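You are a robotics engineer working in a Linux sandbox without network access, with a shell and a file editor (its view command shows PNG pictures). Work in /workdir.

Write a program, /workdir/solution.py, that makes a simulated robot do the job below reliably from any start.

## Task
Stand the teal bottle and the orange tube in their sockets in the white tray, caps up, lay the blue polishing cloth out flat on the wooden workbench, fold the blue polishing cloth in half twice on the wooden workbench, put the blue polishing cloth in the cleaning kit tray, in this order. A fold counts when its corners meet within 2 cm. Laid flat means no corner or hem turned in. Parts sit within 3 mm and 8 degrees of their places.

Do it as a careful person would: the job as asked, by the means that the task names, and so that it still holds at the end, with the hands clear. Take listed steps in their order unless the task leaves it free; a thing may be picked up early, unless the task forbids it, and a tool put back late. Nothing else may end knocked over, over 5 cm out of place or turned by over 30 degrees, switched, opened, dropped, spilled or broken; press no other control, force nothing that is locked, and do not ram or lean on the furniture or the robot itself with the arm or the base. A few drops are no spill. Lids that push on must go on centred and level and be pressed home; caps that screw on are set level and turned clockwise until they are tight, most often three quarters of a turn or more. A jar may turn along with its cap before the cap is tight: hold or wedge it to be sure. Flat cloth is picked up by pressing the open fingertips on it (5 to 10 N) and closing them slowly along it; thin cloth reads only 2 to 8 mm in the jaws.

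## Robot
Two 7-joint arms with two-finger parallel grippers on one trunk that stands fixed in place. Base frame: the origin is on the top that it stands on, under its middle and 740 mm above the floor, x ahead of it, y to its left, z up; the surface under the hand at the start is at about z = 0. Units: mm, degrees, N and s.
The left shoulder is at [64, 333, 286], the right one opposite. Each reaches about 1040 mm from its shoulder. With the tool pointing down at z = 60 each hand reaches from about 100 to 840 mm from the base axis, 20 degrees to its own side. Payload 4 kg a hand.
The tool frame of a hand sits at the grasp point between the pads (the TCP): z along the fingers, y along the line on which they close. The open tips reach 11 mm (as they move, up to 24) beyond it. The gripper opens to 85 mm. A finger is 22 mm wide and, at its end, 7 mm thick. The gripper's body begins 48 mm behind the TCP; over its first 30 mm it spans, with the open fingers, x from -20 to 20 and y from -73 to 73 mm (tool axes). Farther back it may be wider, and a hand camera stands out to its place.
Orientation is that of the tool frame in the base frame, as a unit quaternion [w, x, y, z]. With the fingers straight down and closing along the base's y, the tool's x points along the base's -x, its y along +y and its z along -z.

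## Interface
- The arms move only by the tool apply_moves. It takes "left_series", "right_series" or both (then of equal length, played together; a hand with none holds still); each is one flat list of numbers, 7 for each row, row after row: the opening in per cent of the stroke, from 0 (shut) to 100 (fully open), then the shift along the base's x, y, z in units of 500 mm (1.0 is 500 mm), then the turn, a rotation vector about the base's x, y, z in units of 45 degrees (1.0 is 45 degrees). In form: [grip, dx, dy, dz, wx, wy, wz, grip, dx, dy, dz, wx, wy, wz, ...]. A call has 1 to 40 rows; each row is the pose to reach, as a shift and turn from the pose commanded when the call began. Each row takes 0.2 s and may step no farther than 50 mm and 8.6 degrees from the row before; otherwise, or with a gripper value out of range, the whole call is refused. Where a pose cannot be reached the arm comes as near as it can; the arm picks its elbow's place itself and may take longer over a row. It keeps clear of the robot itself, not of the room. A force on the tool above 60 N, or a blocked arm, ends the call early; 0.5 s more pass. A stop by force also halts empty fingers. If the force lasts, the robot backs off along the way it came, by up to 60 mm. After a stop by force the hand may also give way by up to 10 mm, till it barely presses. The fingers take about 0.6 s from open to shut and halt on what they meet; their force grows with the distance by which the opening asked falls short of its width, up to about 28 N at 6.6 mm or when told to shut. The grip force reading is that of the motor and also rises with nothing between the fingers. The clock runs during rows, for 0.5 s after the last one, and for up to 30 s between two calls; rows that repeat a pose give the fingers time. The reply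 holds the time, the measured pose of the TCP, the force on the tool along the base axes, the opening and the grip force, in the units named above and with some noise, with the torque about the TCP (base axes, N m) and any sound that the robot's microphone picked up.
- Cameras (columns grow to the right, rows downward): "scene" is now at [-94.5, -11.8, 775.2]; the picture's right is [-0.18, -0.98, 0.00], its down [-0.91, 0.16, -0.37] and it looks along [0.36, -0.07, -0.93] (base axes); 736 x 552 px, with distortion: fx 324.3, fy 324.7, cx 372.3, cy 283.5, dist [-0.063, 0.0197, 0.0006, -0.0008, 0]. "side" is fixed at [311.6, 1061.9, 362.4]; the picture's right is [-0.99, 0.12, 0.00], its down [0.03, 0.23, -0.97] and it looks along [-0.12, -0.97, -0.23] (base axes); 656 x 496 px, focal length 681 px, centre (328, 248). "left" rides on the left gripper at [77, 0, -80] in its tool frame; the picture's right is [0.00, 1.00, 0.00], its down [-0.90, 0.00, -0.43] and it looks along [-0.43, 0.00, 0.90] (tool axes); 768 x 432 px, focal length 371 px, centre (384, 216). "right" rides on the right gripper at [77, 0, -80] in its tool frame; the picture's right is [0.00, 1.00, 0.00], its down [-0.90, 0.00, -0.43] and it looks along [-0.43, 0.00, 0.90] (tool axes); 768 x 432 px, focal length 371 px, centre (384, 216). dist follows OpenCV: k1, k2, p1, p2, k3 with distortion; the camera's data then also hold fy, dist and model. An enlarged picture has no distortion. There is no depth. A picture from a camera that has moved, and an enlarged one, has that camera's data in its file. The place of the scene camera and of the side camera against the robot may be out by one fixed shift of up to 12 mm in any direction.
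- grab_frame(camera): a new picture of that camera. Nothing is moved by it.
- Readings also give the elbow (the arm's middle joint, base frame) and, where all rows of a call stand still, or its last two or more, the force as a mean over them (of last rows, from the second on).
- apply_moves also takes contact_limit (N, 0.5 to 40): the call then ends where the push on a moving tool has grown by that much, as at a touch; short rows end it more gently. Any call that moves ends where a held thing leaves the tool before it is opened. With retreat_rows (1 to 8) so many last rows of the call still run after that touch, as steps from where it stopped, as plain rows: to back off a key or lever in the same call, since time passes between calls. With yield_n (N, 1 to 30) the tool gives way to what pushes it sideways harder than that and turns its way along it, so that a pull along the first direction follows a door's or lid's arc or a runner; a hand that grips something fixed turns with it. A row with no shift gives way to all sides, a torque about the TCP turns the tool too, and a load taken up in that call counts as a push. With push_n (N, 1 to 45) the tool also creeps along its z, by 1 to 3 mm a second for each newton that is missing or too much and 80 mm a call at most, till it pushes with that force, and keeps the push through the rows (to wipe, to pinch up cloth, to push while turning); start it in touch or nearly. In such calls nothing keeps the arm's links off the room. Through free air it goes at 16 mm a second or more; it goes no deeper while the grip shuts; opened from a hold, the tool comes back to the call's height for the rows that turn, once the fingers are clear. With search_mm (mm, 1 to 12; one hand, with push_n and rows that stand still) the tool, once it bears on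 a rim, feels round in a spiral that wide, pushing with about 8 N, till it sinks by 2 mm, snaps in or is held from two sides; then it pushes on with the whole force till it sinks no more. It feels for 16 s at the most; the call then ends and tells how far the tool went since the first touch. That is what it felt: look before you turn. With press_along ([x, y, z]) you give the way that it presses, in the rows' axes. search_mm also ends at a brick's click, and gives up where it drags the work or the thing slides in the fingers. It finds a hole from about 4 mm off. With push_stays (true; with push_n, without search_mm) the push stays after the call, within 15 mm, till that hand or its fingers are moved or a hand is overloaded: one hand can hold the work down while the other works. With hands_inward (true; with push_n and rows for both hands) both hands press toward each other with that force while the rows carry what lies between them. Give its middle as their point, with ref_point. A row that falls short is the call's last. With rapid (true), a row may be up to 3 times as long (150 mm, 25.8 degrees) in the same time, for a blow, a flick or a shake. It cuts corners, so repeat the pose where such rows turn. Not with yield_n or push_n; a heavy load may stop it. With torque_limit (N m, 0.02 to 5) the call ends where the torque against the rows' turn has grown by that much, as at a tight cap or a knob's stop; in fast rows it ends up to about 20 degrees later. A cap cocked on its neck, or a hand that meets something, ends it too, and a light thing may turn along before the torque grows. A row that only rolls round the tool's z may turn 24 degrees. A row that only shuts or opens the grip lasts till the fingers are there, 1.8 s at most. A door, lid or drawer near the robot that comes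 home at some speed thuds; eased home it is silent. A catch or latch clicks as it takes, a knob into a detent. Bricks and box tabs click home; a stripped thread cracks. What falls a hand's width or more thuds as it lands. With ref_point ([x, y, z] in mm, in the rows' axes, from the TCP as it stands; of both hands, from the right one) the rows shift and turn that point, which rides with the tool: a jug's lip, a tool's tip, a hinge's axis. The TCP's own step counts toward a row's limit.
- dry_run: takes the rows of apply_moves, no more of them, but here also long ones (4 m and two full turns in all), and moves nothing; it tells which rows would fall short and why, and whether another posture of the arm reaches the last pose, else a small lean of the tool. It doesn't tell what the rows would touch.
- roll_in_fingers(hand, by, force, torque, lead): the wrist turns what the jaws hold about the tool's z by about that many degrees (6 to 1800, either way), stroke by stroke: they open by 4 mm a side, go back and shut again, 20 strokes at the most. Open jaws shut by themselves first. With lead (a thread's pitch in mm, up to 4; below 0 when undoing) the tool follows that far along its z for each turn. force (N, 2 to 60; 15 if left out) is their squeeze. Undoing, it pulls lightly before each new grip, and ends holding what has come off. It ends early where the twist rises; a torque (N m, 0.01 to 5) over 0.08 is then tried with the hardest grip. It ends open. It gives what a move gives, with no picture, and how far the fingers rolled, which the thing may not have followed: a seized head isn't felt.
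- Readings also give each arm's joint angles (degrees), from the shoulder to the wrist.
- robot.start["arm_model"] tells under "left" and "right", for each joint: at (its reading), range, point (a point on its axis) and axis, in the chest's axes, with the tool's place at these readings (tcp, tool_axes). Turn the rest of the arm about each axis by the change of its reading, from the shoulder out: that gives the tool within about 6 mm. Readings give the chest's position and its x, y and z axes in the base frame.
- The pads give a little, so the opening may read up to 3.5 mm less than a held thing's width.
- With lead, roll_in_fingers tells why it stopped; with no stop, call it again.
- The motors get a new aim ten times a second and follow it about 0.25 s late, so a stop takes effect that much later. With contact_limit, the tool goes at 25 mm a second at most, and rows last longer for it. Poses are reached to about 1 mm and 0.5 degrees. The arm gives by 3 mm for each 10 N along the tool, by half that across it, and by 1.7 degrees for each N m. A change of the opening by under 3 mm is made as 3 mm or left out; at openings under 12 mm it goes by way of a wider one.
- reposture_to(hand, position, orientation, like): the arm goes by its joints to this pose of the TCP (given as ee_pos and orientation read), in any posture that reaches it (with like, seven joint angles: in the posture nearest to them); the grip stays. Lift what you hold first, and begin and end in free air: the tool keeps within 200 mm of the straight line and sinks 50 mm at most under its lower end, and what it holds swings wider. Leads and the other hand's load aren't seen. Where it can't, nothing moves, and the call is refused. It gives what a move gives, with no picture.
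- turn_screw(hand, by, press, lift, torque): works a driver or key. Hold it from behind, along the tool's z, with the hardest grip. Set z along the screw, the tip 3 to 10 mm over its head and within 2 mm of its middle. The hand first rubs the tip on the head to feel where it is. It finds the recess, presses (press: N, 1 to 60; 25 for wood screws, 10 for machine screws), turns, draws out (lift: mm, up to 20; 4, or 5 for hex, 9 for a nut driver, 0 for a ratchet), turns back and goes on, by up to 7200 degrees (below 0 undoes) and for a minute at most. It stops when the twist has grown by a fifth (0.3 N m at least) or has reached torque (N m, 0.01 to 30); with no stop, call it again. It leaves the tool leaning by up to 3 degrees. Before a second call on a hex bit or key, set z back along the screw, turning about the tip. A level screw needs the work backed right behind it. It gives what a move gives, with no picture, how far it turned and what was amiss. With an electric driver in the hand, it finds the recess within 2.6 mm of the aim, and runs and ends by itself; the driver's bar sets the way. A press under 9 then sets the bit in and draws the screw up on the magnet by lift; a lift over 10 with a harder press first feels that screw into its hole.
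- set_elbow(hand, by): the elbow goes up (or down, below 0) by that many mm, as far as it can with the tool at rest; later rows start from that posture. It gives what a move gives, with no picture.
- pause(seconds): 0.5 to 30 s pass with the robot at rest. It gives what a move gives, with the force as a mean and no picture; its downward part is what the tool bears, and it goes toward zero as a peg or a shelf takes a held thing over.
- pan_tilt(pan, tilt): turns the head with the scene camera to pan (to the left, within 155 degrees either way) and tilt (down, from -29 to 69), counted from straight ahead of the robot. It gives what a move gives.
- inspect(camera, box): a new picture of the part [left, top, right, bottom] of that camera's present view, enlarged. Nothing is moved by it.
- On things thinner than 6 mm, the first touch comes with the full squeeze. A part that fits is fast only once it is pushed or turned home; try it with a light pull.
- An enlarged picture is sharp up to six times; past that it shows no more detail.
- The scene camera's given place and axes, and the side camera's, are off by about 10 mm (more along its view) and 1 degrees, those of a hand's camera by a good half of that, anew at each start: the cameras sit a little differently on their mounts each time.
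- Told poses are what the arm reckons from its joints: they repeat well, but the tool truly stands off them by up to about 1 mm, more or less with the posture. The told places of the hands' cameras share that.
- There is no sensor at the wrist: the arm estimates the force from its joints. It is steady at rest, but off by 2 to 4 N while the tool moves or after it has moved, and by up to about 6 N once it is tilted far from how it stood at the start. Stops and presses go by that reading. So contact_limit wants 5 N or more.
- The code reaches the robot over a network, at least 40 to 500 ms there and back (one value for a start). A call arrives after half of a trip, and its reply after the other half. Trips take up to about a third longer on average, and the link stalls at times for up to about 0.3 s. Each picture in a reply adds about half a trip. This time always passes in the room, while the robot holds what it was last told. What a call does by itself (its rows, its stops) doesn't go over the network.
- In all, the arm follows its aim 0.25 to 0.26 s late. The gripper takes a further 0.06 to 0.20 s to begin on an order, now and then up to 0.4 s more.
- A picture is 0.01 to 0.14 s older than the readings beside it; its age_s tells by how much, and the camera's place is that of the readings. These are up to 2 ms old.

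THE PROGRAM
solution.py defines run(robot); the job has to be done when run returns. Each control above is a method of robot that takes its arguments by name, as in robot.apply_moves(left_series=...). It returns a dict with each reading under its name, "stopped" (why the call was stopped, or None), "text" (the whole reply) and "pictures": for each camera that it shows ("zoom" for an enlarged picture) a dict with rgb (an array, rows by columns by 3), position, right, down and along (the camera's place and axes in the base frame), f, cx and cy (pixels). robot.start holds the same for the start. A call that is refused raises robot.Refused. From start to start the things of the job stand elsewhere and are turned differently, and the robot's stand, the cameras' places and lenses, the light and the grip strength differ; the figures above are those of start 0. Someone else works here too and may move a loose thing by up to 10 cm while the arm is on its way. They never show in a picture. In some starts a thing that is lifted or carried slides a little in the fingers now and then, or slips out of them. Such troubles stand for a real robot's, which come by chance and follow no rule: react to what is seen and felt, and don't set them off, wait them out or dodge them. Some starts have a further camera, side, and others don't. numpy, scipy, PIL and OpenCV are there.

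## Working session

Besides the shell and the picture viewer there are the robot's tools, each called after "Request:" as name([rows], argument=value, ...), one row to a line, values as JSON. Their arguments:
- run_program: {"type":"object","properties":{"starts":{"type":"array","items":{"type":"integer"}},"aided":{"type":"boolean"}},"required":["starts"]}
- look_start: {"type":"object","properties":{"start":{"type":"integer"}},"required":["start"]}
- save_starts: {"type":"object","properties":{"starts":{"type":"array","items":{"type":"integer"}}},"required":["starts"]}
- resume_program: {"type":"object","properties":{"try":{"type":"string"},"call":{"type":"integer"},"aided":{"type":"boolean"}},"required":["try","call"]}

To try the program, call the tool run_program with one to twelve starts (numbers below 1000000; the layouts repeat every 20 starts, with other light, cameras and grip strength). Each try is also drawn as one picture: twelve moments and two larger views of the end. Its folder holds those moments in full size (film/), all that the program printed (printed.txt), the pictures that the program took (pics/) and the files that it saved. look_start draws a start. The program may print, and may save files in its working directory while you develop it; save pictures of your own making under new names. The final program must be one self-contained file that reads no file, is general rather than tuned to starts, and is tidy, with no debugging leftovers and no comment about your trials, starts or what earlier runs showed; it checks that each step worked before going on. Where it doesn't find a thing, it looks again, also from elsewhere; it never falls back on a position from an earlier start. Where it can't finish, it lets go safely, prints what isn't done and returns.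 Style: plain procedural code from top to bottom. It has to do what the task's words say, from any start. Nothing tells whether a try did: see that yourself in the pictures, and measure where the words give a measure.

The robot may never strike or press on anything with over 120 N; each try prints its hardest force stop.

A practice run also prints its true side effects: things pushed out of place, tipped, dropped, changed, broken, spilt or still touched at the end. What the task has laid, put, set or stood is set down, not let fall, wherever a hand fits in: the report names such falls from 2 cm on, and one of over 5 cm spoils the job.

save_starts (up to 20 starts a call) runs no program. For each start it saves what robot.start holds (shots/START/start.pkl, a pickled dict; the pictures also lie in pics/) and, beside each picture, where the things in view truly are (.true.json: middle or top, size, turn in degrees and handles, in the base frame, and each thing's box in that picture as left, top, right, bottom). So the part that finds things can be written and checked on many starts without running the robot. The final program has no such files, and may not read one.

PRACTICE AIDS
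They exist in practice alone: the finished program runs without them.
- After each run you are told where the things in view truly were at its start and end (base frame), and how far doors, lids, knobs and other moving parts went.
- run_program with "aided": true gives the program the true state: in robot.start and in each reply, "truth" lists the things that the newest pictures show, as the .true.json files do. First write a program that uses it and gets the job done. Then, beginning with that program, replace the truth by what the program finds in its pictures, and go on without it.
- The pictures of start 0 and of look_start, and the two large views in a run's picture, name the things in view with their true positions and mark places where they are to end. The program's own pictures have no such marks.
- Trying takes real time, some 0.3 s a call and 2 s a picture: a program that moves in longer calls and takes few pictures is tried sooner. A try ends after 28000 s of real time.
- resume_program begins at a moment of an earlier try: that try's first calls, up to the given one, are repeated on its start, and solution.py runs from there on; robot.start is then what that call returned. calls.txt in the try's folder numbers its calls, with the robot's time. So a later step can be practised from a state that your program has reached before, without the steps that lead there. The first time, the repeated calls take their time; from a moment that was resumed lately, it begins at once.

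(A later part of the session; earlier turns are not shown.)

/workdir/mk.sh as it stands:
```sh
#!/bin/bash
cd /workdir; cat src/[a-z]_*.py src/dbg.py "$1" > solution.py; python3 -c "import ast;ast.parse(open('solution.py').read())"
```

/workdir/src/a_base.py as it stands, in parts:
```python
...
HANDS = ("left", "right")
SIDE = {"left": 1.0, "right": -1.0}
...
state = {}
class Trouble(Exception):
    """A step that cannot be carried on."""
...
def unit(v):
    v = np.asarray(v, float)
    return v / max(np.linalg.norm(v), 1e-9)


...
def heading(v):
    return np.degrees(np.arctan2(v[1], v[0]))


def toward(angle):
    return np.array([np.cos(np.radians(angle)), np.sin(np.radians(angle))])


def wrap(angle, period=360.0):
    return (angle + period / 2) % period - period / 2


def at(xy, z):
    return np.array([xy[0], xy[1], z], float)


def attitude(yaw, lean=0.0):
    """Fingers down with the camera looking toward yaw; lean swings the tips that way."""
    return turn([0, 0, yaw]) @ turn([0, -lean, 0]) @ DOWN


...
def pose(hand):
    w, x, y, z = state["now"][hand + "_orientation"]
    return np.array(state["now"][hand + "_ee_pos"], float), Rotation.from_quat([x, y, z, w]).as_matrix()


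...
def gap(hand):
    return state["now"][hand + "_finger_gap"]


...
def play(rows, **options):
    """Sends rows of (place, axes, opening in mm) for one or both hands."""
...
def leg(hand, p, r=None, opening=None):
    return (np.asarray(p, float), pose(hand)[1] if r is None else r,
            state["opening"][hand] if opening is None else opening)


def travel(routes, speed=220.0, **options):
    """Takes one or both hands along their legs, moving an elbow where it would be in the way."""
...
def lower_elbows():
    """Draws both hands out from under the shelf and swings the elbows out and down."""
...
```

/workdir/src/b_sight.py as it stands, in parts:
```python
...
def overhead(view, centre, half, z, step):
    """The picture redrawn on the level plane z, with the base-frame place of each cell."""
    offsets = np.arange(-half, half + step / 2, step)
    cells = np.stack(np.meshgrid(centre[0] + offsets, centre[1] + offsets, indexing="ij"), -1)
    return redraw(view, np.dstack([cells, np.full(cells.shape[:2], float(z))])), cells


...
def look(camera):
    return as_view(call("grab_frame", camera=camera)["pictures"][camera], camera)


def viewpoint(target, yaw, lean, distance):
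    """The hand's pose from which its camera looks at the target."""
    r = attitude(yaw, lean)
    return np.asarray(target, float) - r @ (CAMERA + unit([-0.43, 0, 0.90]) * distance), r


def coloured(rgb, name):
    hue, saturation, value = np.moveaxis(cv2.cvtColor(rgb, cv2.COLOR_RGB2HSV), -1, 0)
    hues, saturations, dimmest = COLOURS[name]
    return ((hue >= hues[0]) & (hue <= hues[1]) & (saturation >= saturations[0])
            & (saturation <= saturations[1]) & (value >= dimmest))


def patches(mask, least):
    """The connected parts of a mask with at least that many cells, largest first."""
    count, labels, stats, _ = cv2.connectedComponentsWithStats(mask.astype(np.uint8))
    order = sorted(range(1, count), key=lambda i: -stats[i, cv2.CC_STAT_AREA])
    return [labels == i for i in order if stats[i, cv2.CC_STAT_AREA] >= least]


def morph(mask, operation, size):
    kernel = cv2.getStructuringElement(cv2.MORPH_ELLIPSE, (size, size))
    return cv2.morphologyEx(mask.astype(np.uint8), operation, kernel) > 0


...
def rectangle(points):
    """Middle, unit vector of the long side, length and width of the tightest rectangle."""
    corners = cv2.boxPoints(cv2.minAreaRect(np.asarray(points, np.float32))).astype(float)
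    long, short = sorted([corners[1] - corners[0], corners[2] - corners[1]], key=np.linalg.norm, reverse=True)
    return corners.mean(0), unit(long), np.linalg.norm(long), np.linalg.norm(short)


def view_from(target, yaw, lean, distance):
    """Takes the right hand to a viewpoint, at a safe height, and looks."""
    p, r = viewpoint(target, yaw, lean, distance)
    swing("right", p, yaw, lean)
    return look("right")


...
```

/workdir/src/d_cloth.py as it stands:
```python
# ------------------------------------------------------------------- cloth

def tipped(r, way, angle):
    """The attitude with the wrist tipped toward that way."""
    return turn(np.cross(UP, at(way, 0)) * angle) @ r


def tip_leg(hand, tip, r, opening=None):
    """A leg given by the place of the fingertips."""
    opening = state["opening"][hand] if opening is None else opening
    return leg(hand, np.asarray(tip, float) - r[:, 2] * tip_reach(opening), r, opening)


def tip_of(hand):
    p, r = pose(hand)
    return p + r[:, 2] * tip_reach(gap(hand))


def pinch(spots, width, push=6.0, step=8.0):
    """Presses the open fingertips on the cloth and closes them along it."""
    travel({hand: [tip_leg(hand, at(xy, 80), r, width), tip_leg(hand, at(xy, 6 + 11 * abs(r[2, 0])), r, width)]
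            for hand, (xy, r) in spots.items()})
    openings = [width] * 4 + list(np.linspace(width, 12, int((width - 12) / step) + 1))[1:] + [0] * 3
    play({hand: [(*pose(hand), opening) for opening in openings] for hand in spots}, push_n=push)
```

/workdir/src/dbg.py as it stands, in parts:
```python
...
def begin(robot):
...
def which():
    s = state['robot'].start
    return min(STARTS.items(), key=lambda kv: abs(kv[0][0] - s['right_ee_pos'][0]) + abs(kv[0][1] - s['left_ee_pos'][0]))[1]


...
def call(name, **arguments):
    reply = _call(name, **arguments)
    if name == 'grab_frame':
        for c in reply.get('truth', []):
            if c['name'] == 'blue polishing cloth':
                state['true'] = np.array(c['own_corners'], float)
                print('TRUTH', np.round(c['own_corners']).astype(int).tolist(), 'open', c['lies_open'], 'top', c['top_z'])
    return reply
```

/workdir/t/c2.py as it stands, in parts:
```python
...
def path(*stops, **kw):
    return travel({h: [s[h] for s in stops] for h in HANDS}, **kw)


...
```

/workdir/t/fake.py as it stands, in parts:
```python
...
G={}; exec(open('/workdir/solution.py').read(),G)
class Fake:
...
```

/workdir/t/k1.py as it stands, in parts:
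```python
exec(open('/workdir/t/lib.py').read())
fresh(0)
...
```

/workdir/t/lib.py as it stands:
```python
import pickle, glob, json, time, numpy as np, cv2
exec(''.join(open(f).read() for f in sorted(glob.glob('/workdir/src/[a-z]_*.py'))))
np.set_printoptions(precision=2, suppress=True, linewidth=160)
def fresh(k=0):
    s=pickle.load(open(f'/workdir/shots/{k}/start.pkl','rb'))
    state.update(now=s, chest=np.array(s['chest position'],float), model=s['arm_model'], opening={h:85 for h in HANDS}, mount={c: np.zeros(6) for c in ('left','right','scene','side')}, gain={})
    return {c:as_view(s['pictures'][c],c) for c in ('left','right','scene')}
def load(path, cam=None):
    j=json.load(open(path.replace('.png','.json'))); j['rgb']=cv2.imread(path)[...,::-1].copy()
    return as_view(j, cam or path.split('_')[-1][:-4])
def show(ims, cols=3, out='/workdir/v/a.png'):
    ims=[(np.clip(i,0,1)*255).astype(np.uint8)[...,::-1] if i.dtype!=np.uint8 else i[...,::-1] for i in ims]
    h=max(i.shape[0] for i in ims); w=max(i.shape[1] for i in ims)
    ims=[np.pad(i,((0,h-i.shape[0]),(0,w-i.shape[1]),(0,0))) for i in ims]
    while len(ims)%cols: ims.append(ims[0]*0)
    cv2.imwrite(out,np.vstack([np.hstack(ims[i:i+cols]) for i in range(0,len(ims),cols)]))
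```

View /workdir/v/a.png

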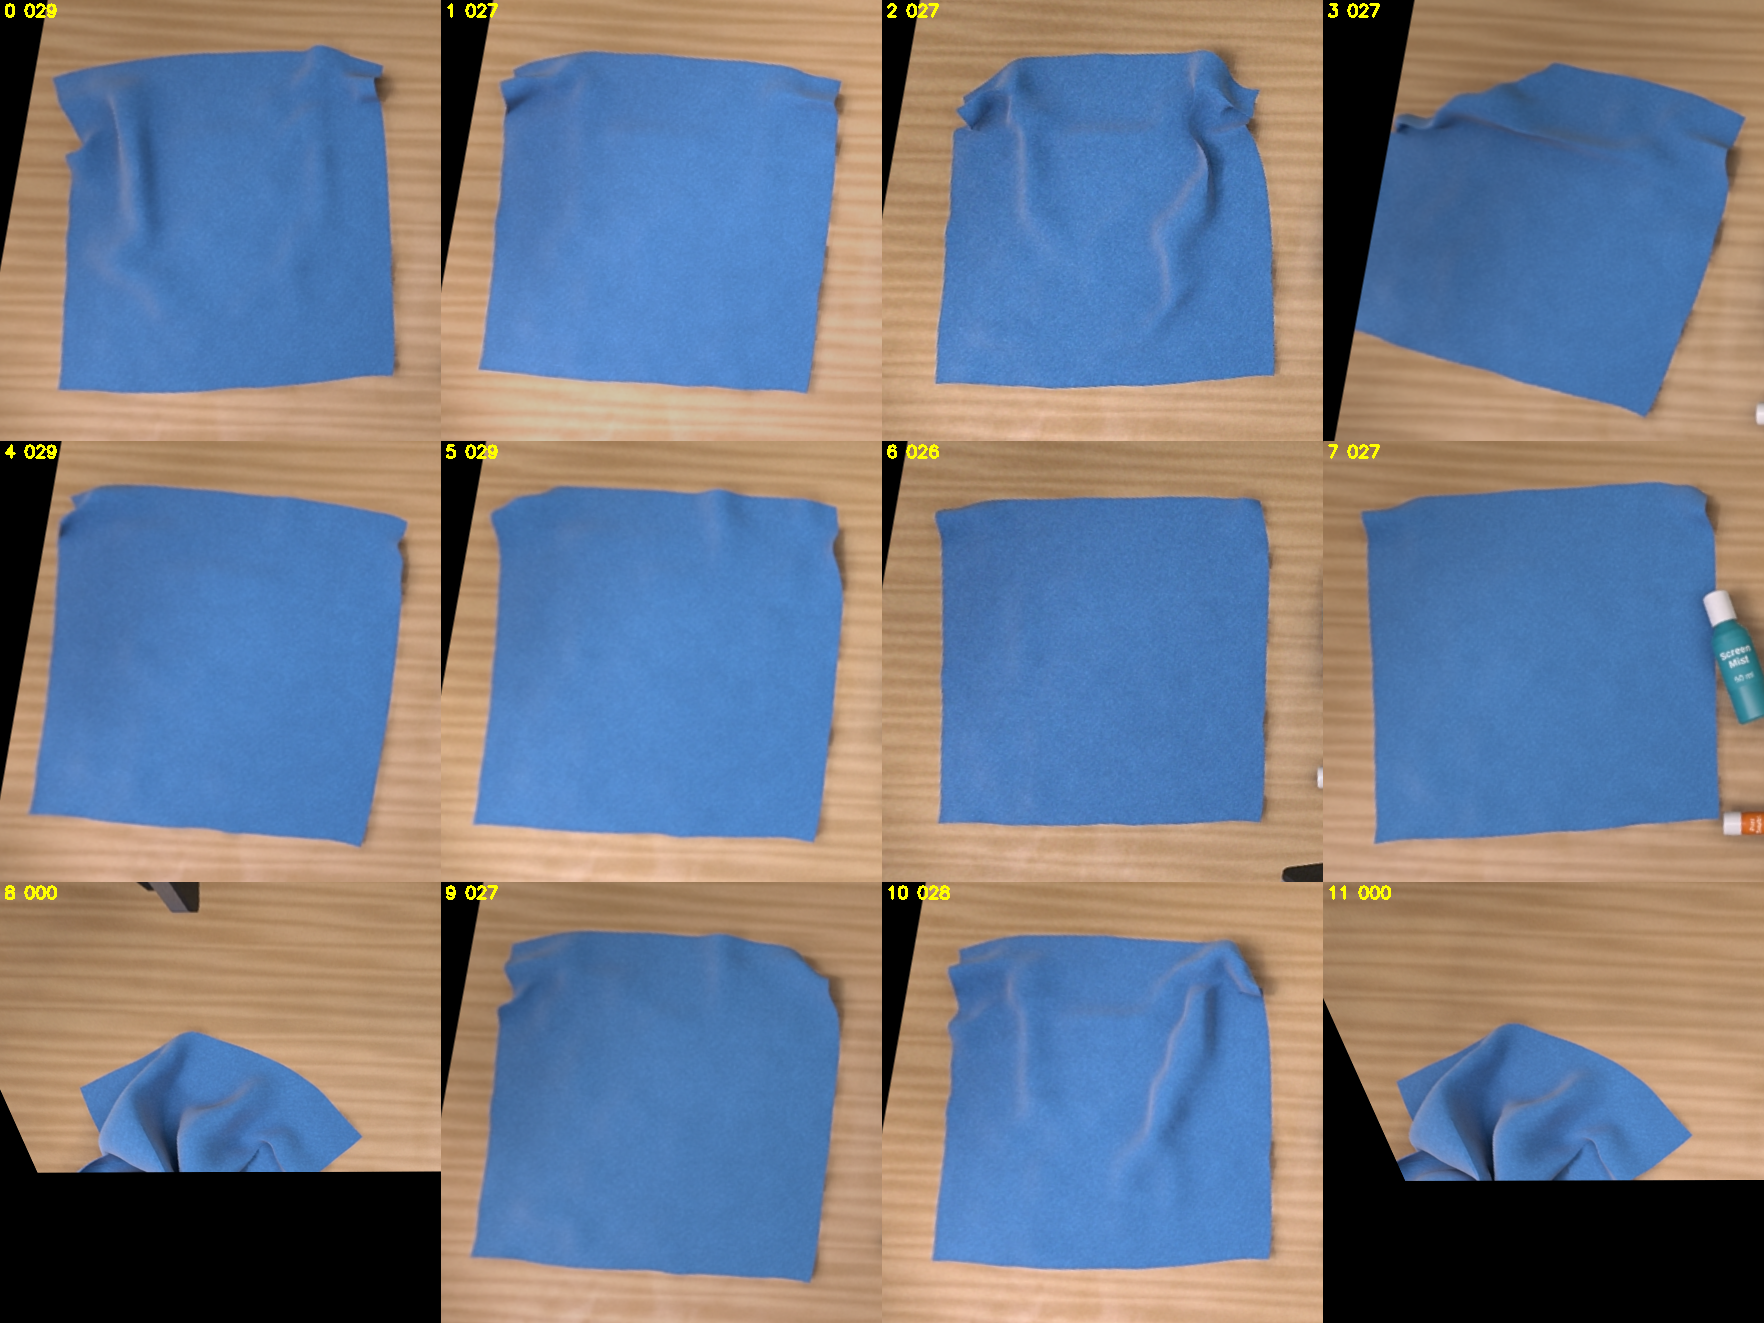

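```bash
cd /workdir && python3 - <<'EOF'
p='/workdir/src/dbg.py'; s=open(p).read()
s='''

_print = print
_log = open('log.txt', 'w')
def print(*a):
    _print(*a, file=_log, flush=True)
    if a and not str(a[0]).startswith(' '): _print(*a)
'''+s
s=s.replace("print('TRUTH',","print('  TRUTH',")
open(p,'w').write(s)
p='/workdir/src/d_cloth.py'; s=open(p).read()
s=s.replace("+ [0] * 3","+ [0] * 2").replace("step=8.0","step=10.0")
s=s.replace('''def tipped(''','''def see_cloth(view):
    """The outline of the cloth on the bench."""
    rgb, cells = overhead(view, view["position"] + 420 * view["axes"][:, 2], 450, 2, 1.0)
    found = patches(morph(coloured(rgb, "blue"), cv2.MORPH_OPEN, 3), 4000)
    if not found:
        return None
    contour = max(cv2.findContours(found[0].astype(np.uint8), cv2.RETR_EXTERNAL, cv2.CHAIN_APPROX_NONE)[0], key=len)
    return cells[contour[:, 0, 1], contour[:, 0, 0]]


def quadrilateral(outline, ahead=0.0):
    """Where the outline's four sides meet: far left, near left, near right and far right, seen toward ahead."""
    middle, axis, _, _ = rectangle(outline)
    first = ahead + wrap(heading(axis) - ahead, 90)
    lines = []
    for angle in first + np.arange(4) * 90:
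        out, along = (outline - middle) @ toward(angle), (outline - middle) @ toward(angle + 90)
        side = outline[(out > 0) & (np.abs(along) < 0.75 * along.max())]
        dx, dy, x, y = cv2.fitLine(side.astype(np.float32), cv2.DIST_HUBER, 0, 0.01, 0.01).ravel()
        lines.append((np.array([-dy, dx], float), float(dx * y - dy * x)))
    pairs = [(lines[i], lines[(i + 1) % 4]) for i in range(4)]
    return np.array([np.linalg.lstsq([a[0], b[0]], [a[1], b[1]], rcond=None)[0] for a, b in pairs])


def tipped(''',1)
open(p,'w').write(s)
EOF
cat > t/s2.py <<'EOF'


def overview(c, name):
    p, r = viewpoint(at(np.array(c) + [0, -80], 0), -90, -40, 440)
    travel({'right': [leg('right', p, r, 85)], 'left': [leg('left', [330, 350, 180], attitude(20), 85)]})
    o = see_cloth(look('right')); Q = quadrilateral(o); C = state['true']
    if 'shift' not in state: state['shift'] = (C[0, :2] + C[1, :2] - Q[1] - Q[2]) / 2
    Q = Q + state['shift']
    D = lambda i, j: int(np.linalg.norm(C[i] - C[j]))
    print(name, 't%d' % state['now']['time'], C.astype(int).tolist(), 'sides', [int(np.linalg.norm(Q[i] - Q[i - 1])) for i in range(4)],
          {'flat': '', 'fold1': (D(0, 3), D(1, 2))}.get(name, max(D(i, j) for i in range(4) for j in range(4))))
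    return Q


def gaps(name, hands): print(name, [gap(h) for h in hands])


def spread(s, w, xe=535, yc=20):
    look('scene'); C = state['true']
    bl, br = toward(-138), toward(92)
    pinch({'left': (C[3, :2] + s * bl, attitude(-48)), 'right': (C[2, :2] + s * br, attitude(2))}, w)
    hw = 150 - (s + w / 2) * 0.707 - 1
    X = np.array([1., 0])
    R = {h: attitude(-45 * SIDE[h]) for h in HANDS}
    if travel({h: [leg(h, at(pose(h)[0], 110)), tip_leg(h, [320, yc + SIDE[h] * hw, 200], tipped(R[h], X, 20)), tip_leg(h, [225, yc + SIDE[h] * hw, 280], tipped(R[h], X, 36))] for h in HANDS}, speed=150): raise Trouble('slip')
    gaps('spread', HANDS)
    travel({h: [tip_leg(h, [x, yc + SIDE[h] * hw, z], tipped(R[h], X, a)) for x, z, a in ((280, 225, 28), (450, 55, 10), (xe - 10, 20, 0), (xe, 6, 0))] for h in HANDS}, speed=130)
    play({h: [(*pose(h), 24)] for h in HANDS})
    travel({h: [leg(h, at(pose(h)[0], 80))] for h in HANDS})


def lay(ends, R, way, path, tilt, opening, pic=None):
    """ends: tip xy at the end"""
    total = path[-1][0]
    def L(h, s, z, a): return tip_leg(h, at(ends[h] + (s - total) * way, z), tipped(R[h], way, a * tilt))
    if travel({h: [tip_leg(h, at(tip_of(h), 125), R[h]), L(h, *path[0])] for h in ends}, speed=130): raise Trouble('slip')
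    gaps('hang', ends)
    look('side')
    if pic: look(pic)
    travel({h: [L(h, *x) for x in path[1:]] for h in ends}, speed=110)
    play({h: [(*pose(h), opening)] for h in ends})
    travel({h: [leg(h, pose(h)[0] - 30 * pose(h)[1][:, 2] + at(8 * way, 0)), leg(h, at(pose(h)[0] + at(25 * way, 0), 110), R[h])] for h in ends})


PATH = ((0, 150, 0), (35, 118, .3), (135, 35, .8), (185, 7, 1))


def fold1(Q, inset, w, tilt):
    ml, mr = (Q[0] + Q[1]) / 2, (Q[2] + Q[3]) / 2
    u = unit(ml - mr); al = heading(u) - 90
    R = {'left': attitude(al + 90), 'right': attitude(al - 90)}
    P = {'left': ml - inset * u, 'right': mr + inset * u}
    pinch({h: (P[h], R[h]) for h in HANDS}, w)
    way = -toward(al); back = (ml[0] + mr[0]) / 2 - 330
    lay({h: P[h] + way * back for h in HANDS}, R, way, PATH, tilt, 22)


def fold2(Q, two, inset, w, push, tilt):
    far, near = (Q[0] + Q[3]) / 2, (Q[1] + Q[2]) / 2
    n = unit(far - near); al = heading(n); way = toward(al + 90)
    if two:
        R = {'right': attitude(al, 6), 'left': attitude(al + 180, 6)}
        P = {'left': far - inset * n, 'right': near + inset * n}
        travel({'left': [leg('left', [450, 250, 150], attitude(150))], 'right': [leg('right', [330, -100, 170], attitude(-20))]})
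    else:
        R = {'right': attitude(al)}; P = {'right': (far + near) / 2 + inset * n}
    pinch({h: (P[h], R[h]) for h in P}, w, push)
    gaps('pinch2', P)
    lay({h: P[h] + way * 30 for h in P}, R, way, PATH, tilt, 24, 'right')
    if two: travel({'left': [leg('left', [450, 300, 150], attitude(110))]})


def to_tray(Q, inset, w, push, t0, tilt, centre):
    n = unit(Q[0] - Q[1]); al = heading(n); u = toward(al + 90)
    pinch({'right': ((Q[0] + Q[1]) / 2 - inset * u, tipped(attitude(al), u, t0))}, w, push)
    gaps('pinch3', ['right'])
    way = np.array([0., 1])
    lay({'right': centre + way * 62}, {'right': attitude(0)}, way, ((0, 180, 0), (15, 135, .2), (45, 105, .4), (125, 45, .9), (165, 12, 1)), tilt, 24, 'right')
    view_from(at(centre, 0), -30, -20, 330)
    C = state['true']
    print('tray', 't%d' % state['now']['time'], C.astype(int).tolist(), int(max(np.linalg.norm(a - b) for a in C for b in C)))


VARIANTS = {
    0: ((15, 50), (13, 40, 15), (0, 0, 60, 8, 25), (20, 56, 8, 0, 15)),
    1: ((10, 50), (13, 40, 30), (1, 14, 50, 8, 25), (25, 70, 8, 0, 15)),
    2: ((5, 50), (13, 32, 15), (0, 20, 70, 10, 25), (38, 60, 8, 0, 15)),
    4: ((10, 56), (20, 40, 15), (1, 14, 64, 8, 25), (15, 50, 8, 20, 15)),
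    5: ((12, 46), (8, 40, 30), (0, 0, 50, 10, 35), (12, 50, 8, 0, 15)),
    6: ((5, 56), (13, 48, 30), (1, 20, 40, 10, 15), (30, 80, 8, 0, 15)),
    7: ((12, 50), (13, 32, 30), (1, 8, 50, 6, 35), (20, 56, 6, 20, 25)),
    8: ((8, 50), (20, 32, 15), (0, 30, 60, 6, 15), (45, 76, 10, 0, 15)),
}


def run(robot):
    begin(robot)
    v = VARIANTS[which()]
    print('VARIANT', v)
    lower_elbows()
    try:
        spread(*v[0])
        fold1(overview((420, 20), 'flat'), *v[1])
        fold2(overview((390, 20), 'fold1'), *v[2])
        to_tray(overview((390, 0), 'fold2'), *v[3], np.array([340., -353]))
    except Trouble as e:
        print('TROUBLE', e)
EOF
./mk.sh t/s2.py; cat > t/fake3.py <<'EOF'
import sys; sys.path.insert(0,'/workdir/t')
from fake import *
def sq(x0,x1,y0,y1): return np.array([[x1,y1],[x0,y1],[x0,y0],[x1,y0]],float)
Qs=[sq(280,570,-125,165),sq(312,457,-125,165),sq(312,457,-80,65)]
G['see_cloth']=lambda v:0
G['quadrilateral']=lambda o:Qs.pop(0)
G['state']['shift']=0
G['run'](Fake(int(sys.argv[1]),[[[296,162,13],[351,89,1],[385,-76,1],[431,176,1]]]*2))
EOF
cd /tmp; for k in 0 1 4 5 7; do python3 /workdir/t/fake3.py $k | grep -E "VAR|TROU|tray"; grep -c elbow log.txt; done; tail -32 log.txt | cut -c1-120
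```

```text
VARIANT ((15, 50), (13, 40, 15), (0, 0, 60, 8, 25), (20, 56, 8, 0, 15))
tray t110 [[296, 162, 13], [351, 89, 1], [385, -76, 1], [431, 176, 1]] 256
7
VARIANT ((10, 50), (13, 40, 30), (1, 14, 50, 8, 25), (25, 70, 8, 0, 15))
TROUBLE an arm has no way to its next pose
5
VARIANT ((10, 56), (20, 40, 15), (1, 14, 64, 8, 25), (15, 50, 8, 20, 15))
tray t116 [[296, 162, 13], [351, 89, 1], [385, -76, 1], [431, 176, 1]] 256
7
VARIANT ((12, 46), (8, 40, 30), (0, 0, 50, 10, 35), (12, 50, 8, 0, 15))
TROUBLE an arm has no way to its next pose
5
VARIANT ((12, 50), (13, 32, 30), (1, 8, 50, 6, 35), (20, 56, 6, 20, 25))
TROUBLE an arm has no way to its next pose
5
VARIANT ((12, 50), (13, 32, 30), (1, 8, 50, 6, 35), (20, 56, 6, 20, 25))
  t3 l p[230 520 200] g85.0 F[0 0 0] el706 r p[ 230 -520  200] g85.0 F[0 0 0] el706 
  t7 l p[164 430 156] g85.0 F[0 0 0] el641 
  t11 l p[261 479 201] g85.0 F[0 0 0] el468 
  t15 r p[ 162 -430  156] g85.0 F[0 0 0] el641 
  t19 r p[ 261 -480  201] g85.0 F[0 0 0] el468 
  TRUTH [[296, 162, 13], [351, 89, 1], [385, -76, 1], [431, 176, 1]] open 0 top 0
  elbow right -50 13 13
  t25 l p[422 168  27] g50.0 F[0 0 0] el392 r p[385 -64  27] g50.0 F[0 0 0] el432 
  t27 l p[422 168  27] g2.3 F[0 0 0] el392 r p[385 -64  27] g2.3 F[0 0 0] el432 
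  t31 l p[239 143 299] g2.3 F[0 0 0] el494 r p[ 239 -103  299] g2.3 F[0 0 0] el462 
spread [2.3, 2.3]
  t35 l p[535 143  30] g2.3 F[0 0 0] el375 r p[ 535 -103   30] g2.3 F[0 0 0] el346 
  t36 l p[535 143  30] g24.0 F[0 0 0] el375 r p[ 535 -103   30] g24.0 F[0 0 0] el346 
  t37 l p[535 143  80] g24.0 F[0 0 0] el405 r p[ 535 -103   80] g24.0 F[0 0 0] el376 
  t41 r p[ 439 -165  276] g85.0 F[0 0 0] el476 l p[364 315 163] g85.0 F[0 0 0] el527 
  t42 r p[ 420 -177  315] g85.0 F[0 0 0] el518 l p[330 350 180] g85.0 F[0 0 0] el544 
  TRUTH [[296, 162, 13], [351, 89, 1], [385, -76, 1], [431, 176, 1]] open 0 top 0
flat t42 [[296, 162, 13], [351, 89, 1], [385, -76, 1], [431, 176, 1]] sides [290, 290, 290, 290] 
  elbow left -50 11 11
  elbow right -50 11 11
  t49 l p[425 152  29] g32.0 F[0 0 0] el504 r p[ 425 -112   29] g32.0 F[0 0 0] el486 
  t52 l p[425 152  29] g2.3 F[0 0 0] el504 r p[ 425 -112   29] g2.3 F[0 0 0] el486 
  elbow left -50 9 9
  t56 l p[515 152 174] g2.3 F[0 0 0] el502 r p[ 515 -112  174] g2.3 F[0 0 0] el525 
hang [2.3, 2.3]
  TRUTH [[296, 162, 13], [351, 89, 1], [385, -76, 1], [431, 176, 1]] open 0 top 0
  elbow right -50 10 13
  t61 l p[370 152  57] g2.3 F[0 0 0] el530 r p[ 370 -112   57] g2.3 F[0 0 0] el495 
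TROUBLE an arm has no way to its next pose
```

```bash
cd /workdir && python3 - <<'EOF'
p='/workdir/t/s2.py'; s=open(p).read()
s=s.replace("def fold1(Q, inset, w, tilt):","def fold1(Q, inset, w, tilt, dirn):")
s=s.replace("way = -toward(al); back = (ml[0] + mr[0]) / 2 - 330","way = dirn * toward(al); back = dirn * ((450 if dirn > 0 else 345) - (ml[0] + mr[0]) / 2)")
s=s[:s.index("VARIANTS = {")]+'''VARIANTS = {
    0: ((15, 50), (13, 40, 15, -1), (0, 0, 60, 8, 25), (20, 56, 8, 0, 15)),
    1: ((10, 50), (13, 40, 30, 1), (1, 14, 50, 8, 25), (25, 70, 8, 0, 15)),
    2: ((5, 50), (13, 32, 15, 1), (0, 20, 70, 10, 25), (38, 60, 8, 0, 15)),
    4: ((10, 56), (20, 40, 15, -1), (1, 14, 64, 8, 25), (15, 50, 8, 20, 15)),
    5: ((12, 46), (8, 40, 25, 1), (0, 0, 50, 10, 35), (12, 50, 8, 0, 15)),
    6: ((5, 56), (13, 48, 30, 1), (1, 20, 40, 10, 15), (30, 80, 8, 0, 15)),
    7: ((12, 50), (13, 32, 15, -1), (1, 8, 50, 6, 30), (20, 56, 6, 20, 25)),
    8: ((8, 50), (20, 32, 15, 1), (0, 30, 60, 6, 15), (45, 76, 10, 0, 15)),
}
'''+s[s.index("\n\ndef run("):]
open(p,'w').write(s)
EOF
./mk.sh t/s2.py; cd /tmp; for k in 0 1 2 4 5 6 7 8; do python3 /workdir/t/fake3.py $k | grep -E "VAR|TROU|tray"; grep -c elbow log.txt; done
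```

```text
VARIANT ((15, 50), (13, 40, 15, -1), (0, 0, 60, 8, 25), (20, 56, 8, 0, 15))
tray t108 [[296, 162, 13], [351, 89, 1], [385, -76, 1], [431, 176, 1]] 256
6
VARIANT ((10, 50), (13, 40, 30, 1), (1, 14, 50, 8, 25), (25, 70, 8, 0, 15))
tray t115 [[296, 162, 13], [351, 89, 1], [385, -76, 1], [431, 176, 1]] 256
6
VARIANT ((5, 50), (13, 32, 15, 1), (0, 20, 70, 10, 25), (38, 60, 8, 0, 15))
tray t108 [[296, 162, 13], [351, 89, 1], [385, -76, 1], [431, 176, 1]] 256
6
VARIANT ((10, 56), (20, 40, 15, -1), (1, 14, 64, 8, 25), (15, 50, 8, 20, 15))
tray t117 [[296, 162, 13], [351, 89, 1], [385, -76, 1], [431, 176, 1]] 256
7
VARIANT ((12, 46), (8, 40, 25, 1), (0, 0, 50, 10, 35), (12, 50, 8, 0, 15))
tray t113 [[296, 162, 13], [351, 89, 1], [385, -76, 1], [431, 176, 1]] 256
8
VARIANT ((5, 56), (13, 48, 30, 1), (1, 20, 40, 10, 15), (30, 80, 8, 0, 15))
tray t115 [[296, 162, 13], [351, 89, 1], [385, -76, 1], [431, 176, 1]] 256
6
VARIANT ((12, 50), (13, 32, 15, -1), (1, 8, 50, 6, 30), (20, 56, 6, 20, 25))
tray t117 [[296, 162, 13], [351, 89, 1], [385, -76, 1], [431, 176, 1]] 256
7
VARIANT ((8, 50), (20, 32, 15, 1), (0, 30, 60, 6, 15), (45, 76, 10, 0, 15))
tray t108 [[296, 162, 13], [351, 89, 1], [385, -76, 1], [431, 176, 1]] 256
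6
```

Request:
run_program(starts=[0,1,2,4,5,6,7,8], aided=true)

```text
start 0: the program ran to its end; ended at 138 s after 51 calls; force stops 0; side effects: none; picture: runs/016_start0/film.png
truly, at the start (base frame, mm): teal mist bottle middle [478.0, -210.0, 16.0], turned -84.0 degrees; orange swab tube middle [330.0, -205.0, 9.0], turned 0.0 degrees; blue polishing cloth middle [364.0, 90.0, 16.0], its own corners [[296.0, 162.0, 13.0], [351.0, 89.0, 1.0], [385.0, -76.0, 1.0], [431.0, 176.0, 1.0]], 36% lying open; wooden workbench top [339.0, -135.0, 0.0], turned 90.0 degrees; cleaning kit tray top [340.0, -353.0, 4.0], turned 90.0 degrees; cleaning kit tray middle [340.0, -385.0, 15.0], turned -90.0 degrees
truly, at the end (base frame, mm): teal mist bottle middle [478.0, -210.0, 16.0], turned -84.0 degrees; orange swab tube middle [295.0, -206.0, 9.0], turned -178.0 degrees; blue polishing cloth middle [314.0, -356.0, 17.0], its own corners [[342.0, -256.0, 7.0], [336.0, -278.0, 5.0], [388.0, -393.0, 5.0], [360.0, -422.0, 6.0]], 21% lying open; wooden workbench top [339.0, -135.0, 0.0], turned 90.0 degrees; cleaning kit tray top [340.0, -353.0, 4.0], turned 90.0 degrees; cleaning kit tray middle [340.0, -385.0, 15.0], turned -90.0 degrees; purple t-shirt middle [469.0, -717.0, 44.0], its own corners (two of the hem, then the upper outer ends) [[562.0, -709.0, 4.0], [458.0, -736.0, 2.0], [549.0, -589.0, 12.0], [537.0, -777.0, 1.0]], the middle of its top edge [358.0, -686.0, 4.0], 12% lying open
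VARIANT ((15, 50), (13, 40, 15, -1), (0, 0, 60, 8, 25), (20, 56, 8, 0, 15))
spread [2.4, 2.4]
flat t53 [[281, 179, 4], [273, -111, 6], [539, -122, 3], [553, 155, 1]] sides [286, 289, 286, 290] 
hang [2.4, 0.0]
fold1 t85 [[459, 211, 1], [332, 68, 6], [554, -47, 1], [453, 206, 12]] sides [320, 156, 207, 181] (13, 250)
pinch2 [10.9]
hang [10.5]
fold2 t110 [[525, -6, 1], [405, -45, 2], [555, 23, 1], [539, 3, 6]] sides [214, 197, 167, 164] 164
pinch3 [2.0]
hang [2.0]
tray t136 [[342, -256, 7], [336, -278, 5], [388, -393, 5], [360, -422, 6]] 166

start 1: the program ran to its end; ended at 79 s after 26 calls; force stops 0; side effects: kit cloth is still touched; picture: runs/016_start1/film.png
truly, at the start (base frame, mm): teal mist bottle middle [441.0, -202.0, 16.0], turned -94.0 degrees; orange swab tube middle [330.0, -205.0, 9.0], turned 0.0 degrees; blue polishing cloth middle [364.0, 90.0, 16.0], its own corners [[296.0, 162.0, 13.0], [351.0, 89.0, 1.0], [385.0, -77.0, 1.0], [431.0, 175.0, 1.0]], 36% lying open; wooden workbench top [339.0, -135.0, 0.0], turned 90.0 degrees; cleaning kit tray top [340.0, -354.0, 4.0], turned 90.0 degrees; cleaning kit tray middle [340.0, -385.0, 15.0], turned -90.0 degrees
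truly, at the end (base frame, mm): teal mist bottle middle [441.0, -202.0, 16.0], turned -94.0 degrees; orange swab tube middle [330.0, -205.0, 9.0], turned 0.0 degrees; blue polishing cloth middle [385.0, 29.0, 3.0], its own corners [[331.0, 178.0, 1.0], [291.0, -111.0, 5.0], [322.0, -104.0, 5.0], [372.0, 178.0, 9.0]], 54% lying open; wooden workbench top [339.0, -135.0, 0.0], turned 90.0 degrees; cleaning kit tray top [340.0, -354.0, 4.0], turned 90.0 degrees; cleaning kit tray middle [340.0, -385.0, 15.0], turned -90.0 degrees
VARIANT ((10, 50), (13, 40, 30, 1), (1, 14, 50, 8, 25), (25, 70, 8, 0, 15))
spread [1.6, 1.9]
flat t44 [[339, 179, 1], [269, -100, 7], [555, -123, 1], [551, 155, 2]] sides [286, 246, 281, 290] 
hang [1.9, 1.9]
TROUBLE an arm has no way to its next pose

start 2: the program ran to its end; ended at 122 s after 49 calls; force stops 0; side effects: none; picture: runs/016_start2/film.png
truly, at the start (base frame, mm): teal mist bottle middle [444.0, -187.0, 16.0], turned -95.0 degrees; orange swab tube middle [330.0, -205.0, 9.0], turned 0.0 degrees; blue polishing cloth middle [364.0, 90.0, 16.0], its own corners [[296.0, 162.0, 13.0], [351.0, 89.0, 1.0], [385.0, -76.0, 1.0], [431.0, 176.0, 1.0]], 36% lying open; wooden workbench top [339.0, -135.0, 0.0], turned 90.0 degrees; cleaning kit tray top [340.0, -353.0, 4.0], turned 90.0 degrees; cleaning kit tray middle [340.0, -385.0, 15.0], turned -90.0 degrees
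truly, at the end (base frame, mm): teal mist bottle middle [444.0, -187.0, 16.0], turned -95.0 degrees; orange swab tube middle [330.0, -205.0, 9.0], turned 0.0 degrees; blue polishing cloth middle [336.0, -321.0, 11.0], its own corners [[262.0, -381.0, 5.0], [266.0, -377.0, 14.0], [273.0, -393.0, 14.0], [272.0, -381.0, 5.0]], 24% lying open; wooden workbench top [339.0, -135.0, 0.0], turned 90.0 degrees; cleaning kit tray top [340.0, -353.0, 4.0], turned 90.0 degrees; cleaning kit tray middle [340.0, -385.0, 15.0], turned -90.0 degrees; purple t-shirt middle [469.0, -717.0, 44.0], its own corners (two of the hem, then the upper outer ends) [[562.0, -709.0, 4.0], [458.0, -736.0, 2.0], [549.0, -589.0, 12.0], [537.0, -777.0, 1.0]], the middle of its top edge [358.0, -686.0, 4.0], 12% lying open
VARIANT ((5, 50), (13, 32, 15, 1), (0, 20, 70, 10, 25), (38, 60, 8, 0, 15))
spread [1.7, 1.7]
flat t48 [[276, 185, 2], [266, -103, 6], [554, -114, 1], [551, 157, 1]] sides [285, 294, 290, 292] 
hang [1.9, 2.4]
fold1 t76 [[321, 183, 10], [315, -106, 8], [320, -112, 10], [326, 173, 6]] sides [294, 144, 304, 146] (11, 8)
pinch2 [2.4]
hang [2.4]
fold2 t100 [[315, -48, 1], [327, -58, 9], [337, -73, 8], [323, -46, 2]] sides [156, 142, 175, 161] 34
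pinch3 [4.1]
hang [4.1]
tray t121 [[262, -381, 5], [266, -377, 14], [273, -393, 14], [272, -381, 5]] 18

start 4: the program ran to its end; ended at 153 s after 52 calls; force stops 0; side effects: none; picture: runs/016_start4/film.png
truly, at the start (base frame, mm): teal mist bottle middle [468.0, -188.0, 16.0], turned -97.0 degrees; orange swab tube middle [330.0, -205.0, 9.0], turned 0.0 degrees; blue polishing cloth middle [364.0, 90.0, 16.0], its own corners [[296.0, 162.0, 13.0], [351.0, 89.0, 1.0], [385.0, -76.0, 1.0], [431.0, 176.0, 1.0]], 36% lying open; wooden workbench top [339.0, -135.0, 0.0], turned 90.0 degrees; cleaning kit tray top [340.0, -353.0, 4.0], turned 90.0 degrees; cleaning kit tray middle [340.0, -385.0, 15.0], turned -90.0 degrees
truly, at the end (base frame, mm): teal mist bottle middle [468.0, -188.0, 16.0], turned -97.0 degrees; orange swab tube middle [337.0, -217.0, 9.0], turned 3.0 degrees; blue polishing cloth middle [327.0, -361.0, 22.0], its own corners [[327.0, -339.0, 5.0], [304.0, -345.0, 5.0], [401.0, -413.0, 5.0], [368.0, -367.0, 5.0]], 23% lying open; wooden workbench top [339.0, -135.0, 0.0], turned 90.0 degrees; cleaning kit tray top [340.0, -353.0, 4.0], turned 90.0 degrees; cleaning kit tray middle [340.0, -385.0, 15.0], turned -90.0 degrees; purple t-shirt middle [469.0, -717.0, 44.0], its own corners (two of the hem, then the upper outer ends) [[562.0, -709.0, 4.0], [458.0, -736.0, 2.0], [549.0, -589.0, 12.0], [537.0, -777.0, 1.0]], the middle of its top edge [358.0, -686.0, 4.0], 12% lying open
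VARIANT ((10, 56), (20, 40, 15, -1), (1, 14, 64, 8, 25), (15, 50, 8, 20, 15))
spread [2.5, 2.2]
flat t58 [[283, 181, 2], [271, -106, 6], [548, -115, 10], [549, 149, 1]] sides [293, 293, 288, 280] 
hang [2.5, 2.2]
fold1 t88 [[482, 171, 1], [452, -105, 1], [467, -123, 1], [479, 163, 2]] sides [298, 145, 294, 148] (8, 23)
pinch2 [11.5, 4.0]
hang [11.2, 4.0]
fold2 t123 [[429, -100, 1], [412, -93, 2], [455, -74, 5], [465, -55, 9]] sides [183, 155, 147, 155] 65
pinch3 [2.2]
hang [2.2]
tray t152 [[327, -339, 5], [304, -345, 5], [401, -413, 5], [368, -367, 5]] 118

start 5: the program ran to its end; ended at 34 s after 10 calls; force stops 0; side effects: none; picture: runs/016_start5/film.png
truly, at the start (base frame, mm): teal mist bottle middle [422.0, -195.0, 16.0], turned -93.0 degrees; orange swab tube middle [330.0, -205.0, 9.0], turned 0.0 degrees; blue polishing cloth middle [364.0, 90.0, 16.0], its own corners [[296.0, 162.0, 13.0], [351.0, 89.0, 1.0], [385.0, -76.0, 1.0], [431.0, 176.0, 1.0]], 36% lying open; wooden workbench top [339.0, -135.0, 0.0], turned 90.0 degrees; cleaning kit tray top [340.0, -353.0, 4.0], turned 90.0 degrees; cleaning kit tray middle [340.0, -385.0, 15.0], turned -90.0 degrees
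truly, at the end (base frame, mm): teal mist bottle middle [422.0, -195.0, 16.0], turned -93.0 degrees; orange swab tube middle [330.0, -205.0, 9.0], turned 0.0 degrees; blue polishing cloth middle [364.0, 90.0, 16.0], its own corners [[296.0, 163.0, 13.0], [351.0, 89.0, 1.0], [388.0, -76.0, 1.0], [436.0, 181.0, 1.0]], 37% lying open; wooden workbench top [339.0, -135.0, 0.0], turned 90.0 degrees; cleaning kit tray top [340.0, -353.0, 4.0], turned 90.0 degrees; cleaning kit tray middle [340.0, -385.0, 15.0], turned -90.0 degrees
VARIANT ((12, 46), (8, 40, 25, 1), (0, 0, 50, 10, 35), (12, 50, 8, 0, 15))
TROUBLE slip

start 6: the program ran to its end; ended at 73 s after 26 calls; force stops 0; side effects: kit cloth is still touched; picture: runs/016_start6/film.png
truly, at the start (base frame, mm): teal mist bottle middle [459.0, -197.0, 16.0], turned -87.0 degrees; orange swab tube middle [330.0, -205.0, 9.0], turned 0.0 degrees; blue polishing cloth middle [364.0, 90.0, 16.0], its own corners [[296.0, 162.0, 13.0], [351.0, 89.0, 1.0], [385.0, -76.0, 1.0], [431.0, 176.0, 1.0]], 36% lying open; wooden workbench top [339.0, -135.0, 0.0], turned 90.0 degrees; cleaning kit tray top [340.0, -353.0, 4.0], turned 90.0 degrees; cleaning kit tray middle [340.0, -385.0, 15.0], turned -90.0 degrees
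truly, at the end (base frame, mm): teal mist bottle middle [459.0, -197.0, 16.0], turned -87.0 degrees; orange swab tube middle [330.0, -205.0, 9.0], turned 0.0 degrees; blue polishing cloth middle [398.0, 10.0, 3.0], its own corners [[330.0, 167.0, 2.0], [337.0, -124.0, 8.0], [360.0, -151.0, 8.0], [316.0, 131.0, 14.0]], 51% lying open; wooden workbench top [339.0, -135.0, 0.0], turned 90.0 degrees; cleaning kit tray top [340.0, -353.0, 4.0], turned 90.0 degrees; cleaning kit tray middle [340.0, -385.0, 15.0], turned -90.0 degrees
VARIANT ((5, 56), (13, 48, 30, 1), (1, 20, 40, 10, 15), (30, 80, 8, 0, 15))
spread [1.7, 1.7]
flat t39 [[273, 173, 2], [271, -116, 7], [551, -120, 1], [550, 156, 1]] sides [276, 282, 276, 280] 
hang [2.0, 2.3]
TROUBLE an arm has no way to its next pose

start 7: the program ran to its end; ended at 96 s after 38 calls; force stops 0; side effects: kit cloth is still touched; picture: runs/016_start7/film.png
truly, at the start (base frame, mm): teal mist bottle middle [467.0, -184.0, 16.0], turned -71.0 degrees; orange swab tube middle [330.0, -205.0, 9.0], turned 0.0 degrees; blue polishing cloth middle [364.0, 90.0, 16.0], its own corners [[296.0, 162.0, 13.0], [351.0, 89.0, 1.0], [385.0, -76.0, 1.0], [431.0, 176.0, 1.0]], 36% lying open; wooden workbench top [339.0, -135.0, 0.0], turned 90.0 degrees; cleaning kit tray top [340.0, -353.0, 4.0], turned 90.0 degrees; cleaning kit tray middle [340.0, -385.0, 15.0], turned -90.0 degrees
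truly, at the end (base frame, mm): teal mist bottle middle [467.0, -184.0, 16.0], turned -71.0 degrees; orange swab tube middle [330.0, -205.0, 9.0], turned 0.0 degrees; blue polishing cloth middle [385.0, -60.0, 15.0], its own corners [[327.0, 54.0, 13.0], [418.0, -47.0, 1.0], [447.0, -183.0, 1.0], [354.0, 31.0, 1.0]], 32% lying open; wooden workbench top [339.0, -135.0, 0.0], turned 90.0 degrees; cleaning kit tray top [340.0, -353.0, 4.0], turned 90.0 degrees; cleaning kit tray middle [340.0, -385.0, 15.0], turned -90.0 degrees
VARIANT ((12, 50), (13, 32, 15, -1), (1, 8, 50, 6, 30), (20, 56, 6, 20, 25))
spread [2.3, 2.1]
flat t46 [[280, 178, 3], [270, -112, 7], [556, -122, 1], [550, 153, 2]] sides [294, 298, 295, 296] 
hang [0.0, 2.3]
fold1 t72 [[306, 18, 3], [475, -120, 1], [443, -182, 1], [558, 59, 1]] sides [352, 232, 145, 212] (255, 69)
pinch2 [0.8, 2.3]
hang [0.0, 2.3]
TROUBLE an arm has no way to its next pose

start 8: the program ran to its end; ended at 129 s after 50 calls; force stops 0; side effects: none; picture: runs/016_start8/film.png
truly, at the start (base frame, mm): teal mist bottle middle [463.0, -199.0, 16.0], turned -87.0 degrees; orange swab tube middle [330.0, -205.0, 9.0], turned 0.0 degrees; blue polishing cloth middle [364.0, 90.0, 16.0], its own corners [[296.0, 162.0, 13.0], [351.0, 89.0, 1.0], [385.0, -76.0, 1.0], [431.0, 176.0, 1.0]], 36% lying open; wooden workbench top [339.0, -135.0, 0.0], turned 90.0 degrees; cleaning kit tray top [340.0, -353.0, 4.0], turned 90.0 degrees; cleaning kit tray middle [340.0, -385.0, 15.0], turned -90.0 degrees
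truly, at the end (base frame, mm): teal mist bottle middle [463.0, -199.0, 16.0], turned -87.0 degrees; orange swab tube middle [330.0, -205.0, 9.0], turned 0.0 degrees; blue polishing cloth middle [352.0, -329.0, 15.0], its own corners [[285.0, -349.0, 5.0], [273.0, -342.0, 19.0], [359.0, -438.0, 9.0], [364.0, -398.0, 5.0]], 24% lying open; wooden workbench top [339.0, -135.0, 0.0], turned 90.0 degrees; cleaning kit tray top [340.0, -353.0, 4.0], turned 90.0 degrees; cleaning kit tray middle [340.0, -385.0, 15.0], turned -90.0 degrees; purple t-shirt middle [469.0, -717.0, 44.0], its own corners (two of the hem, then the upper outer ends) [[562.0, -709.0, 4.0], [458.0, -736.0, 2.0], [549.0, -589.0, 12.0], [537.0, -777.0, 1.0]], the middle of its top edge [358.0, -686.0, 4.0], 12% lying open
VARIANT ((8, 50), (20, 32, 15, 1), (0, 30, 60, 6, 15), (45, 76, 10, 0, 15))
spread [1.8, 1.8]
flat t43 [[281, 180, 1], [272, -108, 6], [552, -119, 1], [559, 155, 1]] sides [285, 286, 281, 283] 
hang [1.0, 2.1]
fold1 t80 [[334, 185, 3], [314, -103, 7], [321, -126, 8], [318, 155, 17]] sides [295, 144, 313, 145] (36, 24)
pinch2 [10.1]
hang [9.4]
fold2 t101 [[361, -62, 1], [337, -63, 14], [422, -138, 6], [422, -10, 1]] sides [146, 161, 214, 113] 128
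pinch3 [4.9]
hang [2.8]
tray t129 [[285, -349, 5], [273, -342, 19], [359, -438, 9], [364, -398, 5]] 129
```

```bash
cd /workdir && cat > t/ov.py <<'EOF'
# ov.py run [half]: overhead crops of all overview pictures (camera high), one row a start
import sys
exec(open('/workdir/t/lib.py').read())
run=sys.argv[1]; half=int(sys.argv[2]) if len(sys.argv)>2 else 190; px=int(sys.argv[3]) if len(sys.argv)>3 else 300
rows=[]
for d in sorted(glob.glob(f'/workdir/runs/{run}_*'),key=lambda d:int(d.split('start')[-1])):
    k=int(d.split('start')[-1]); F=sorted(glob.glob(d+'/pics/*_right.png')); ims=[]
    fresh(0); state['gain']={}; load(F[0])
    for f in F:
        if '000_' in f: continue
        v=load(f)
        if v['position'][2]<300 or v['axes'][2,2]>-0.92: continue
        rgb,c=overhead(v,(400,-100),500,1,2); P=patches(coloured(rgb,'blue'),2000)
        if not P: continue
        m=rectangle(c[P[0]])[0]
        im=overhead(v,m,half,1,2*half/px)[0][::-1,::-1].copy(); cv2.putText(im,f'{k} {f[-13:-10]}',(4,16),0,.55,(1,1,0),2); ims.append(im)
    if ims: rows.append(ims)
n=max(map(len,rows)); flat=[i for r in rows for i in r+[r[0]*0]*(n-len(r))]
show(flat,n*max(1,1900//(n*px)))
EOF
python3 t/ov.py 016 190 235
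```

```text
(no output)
```

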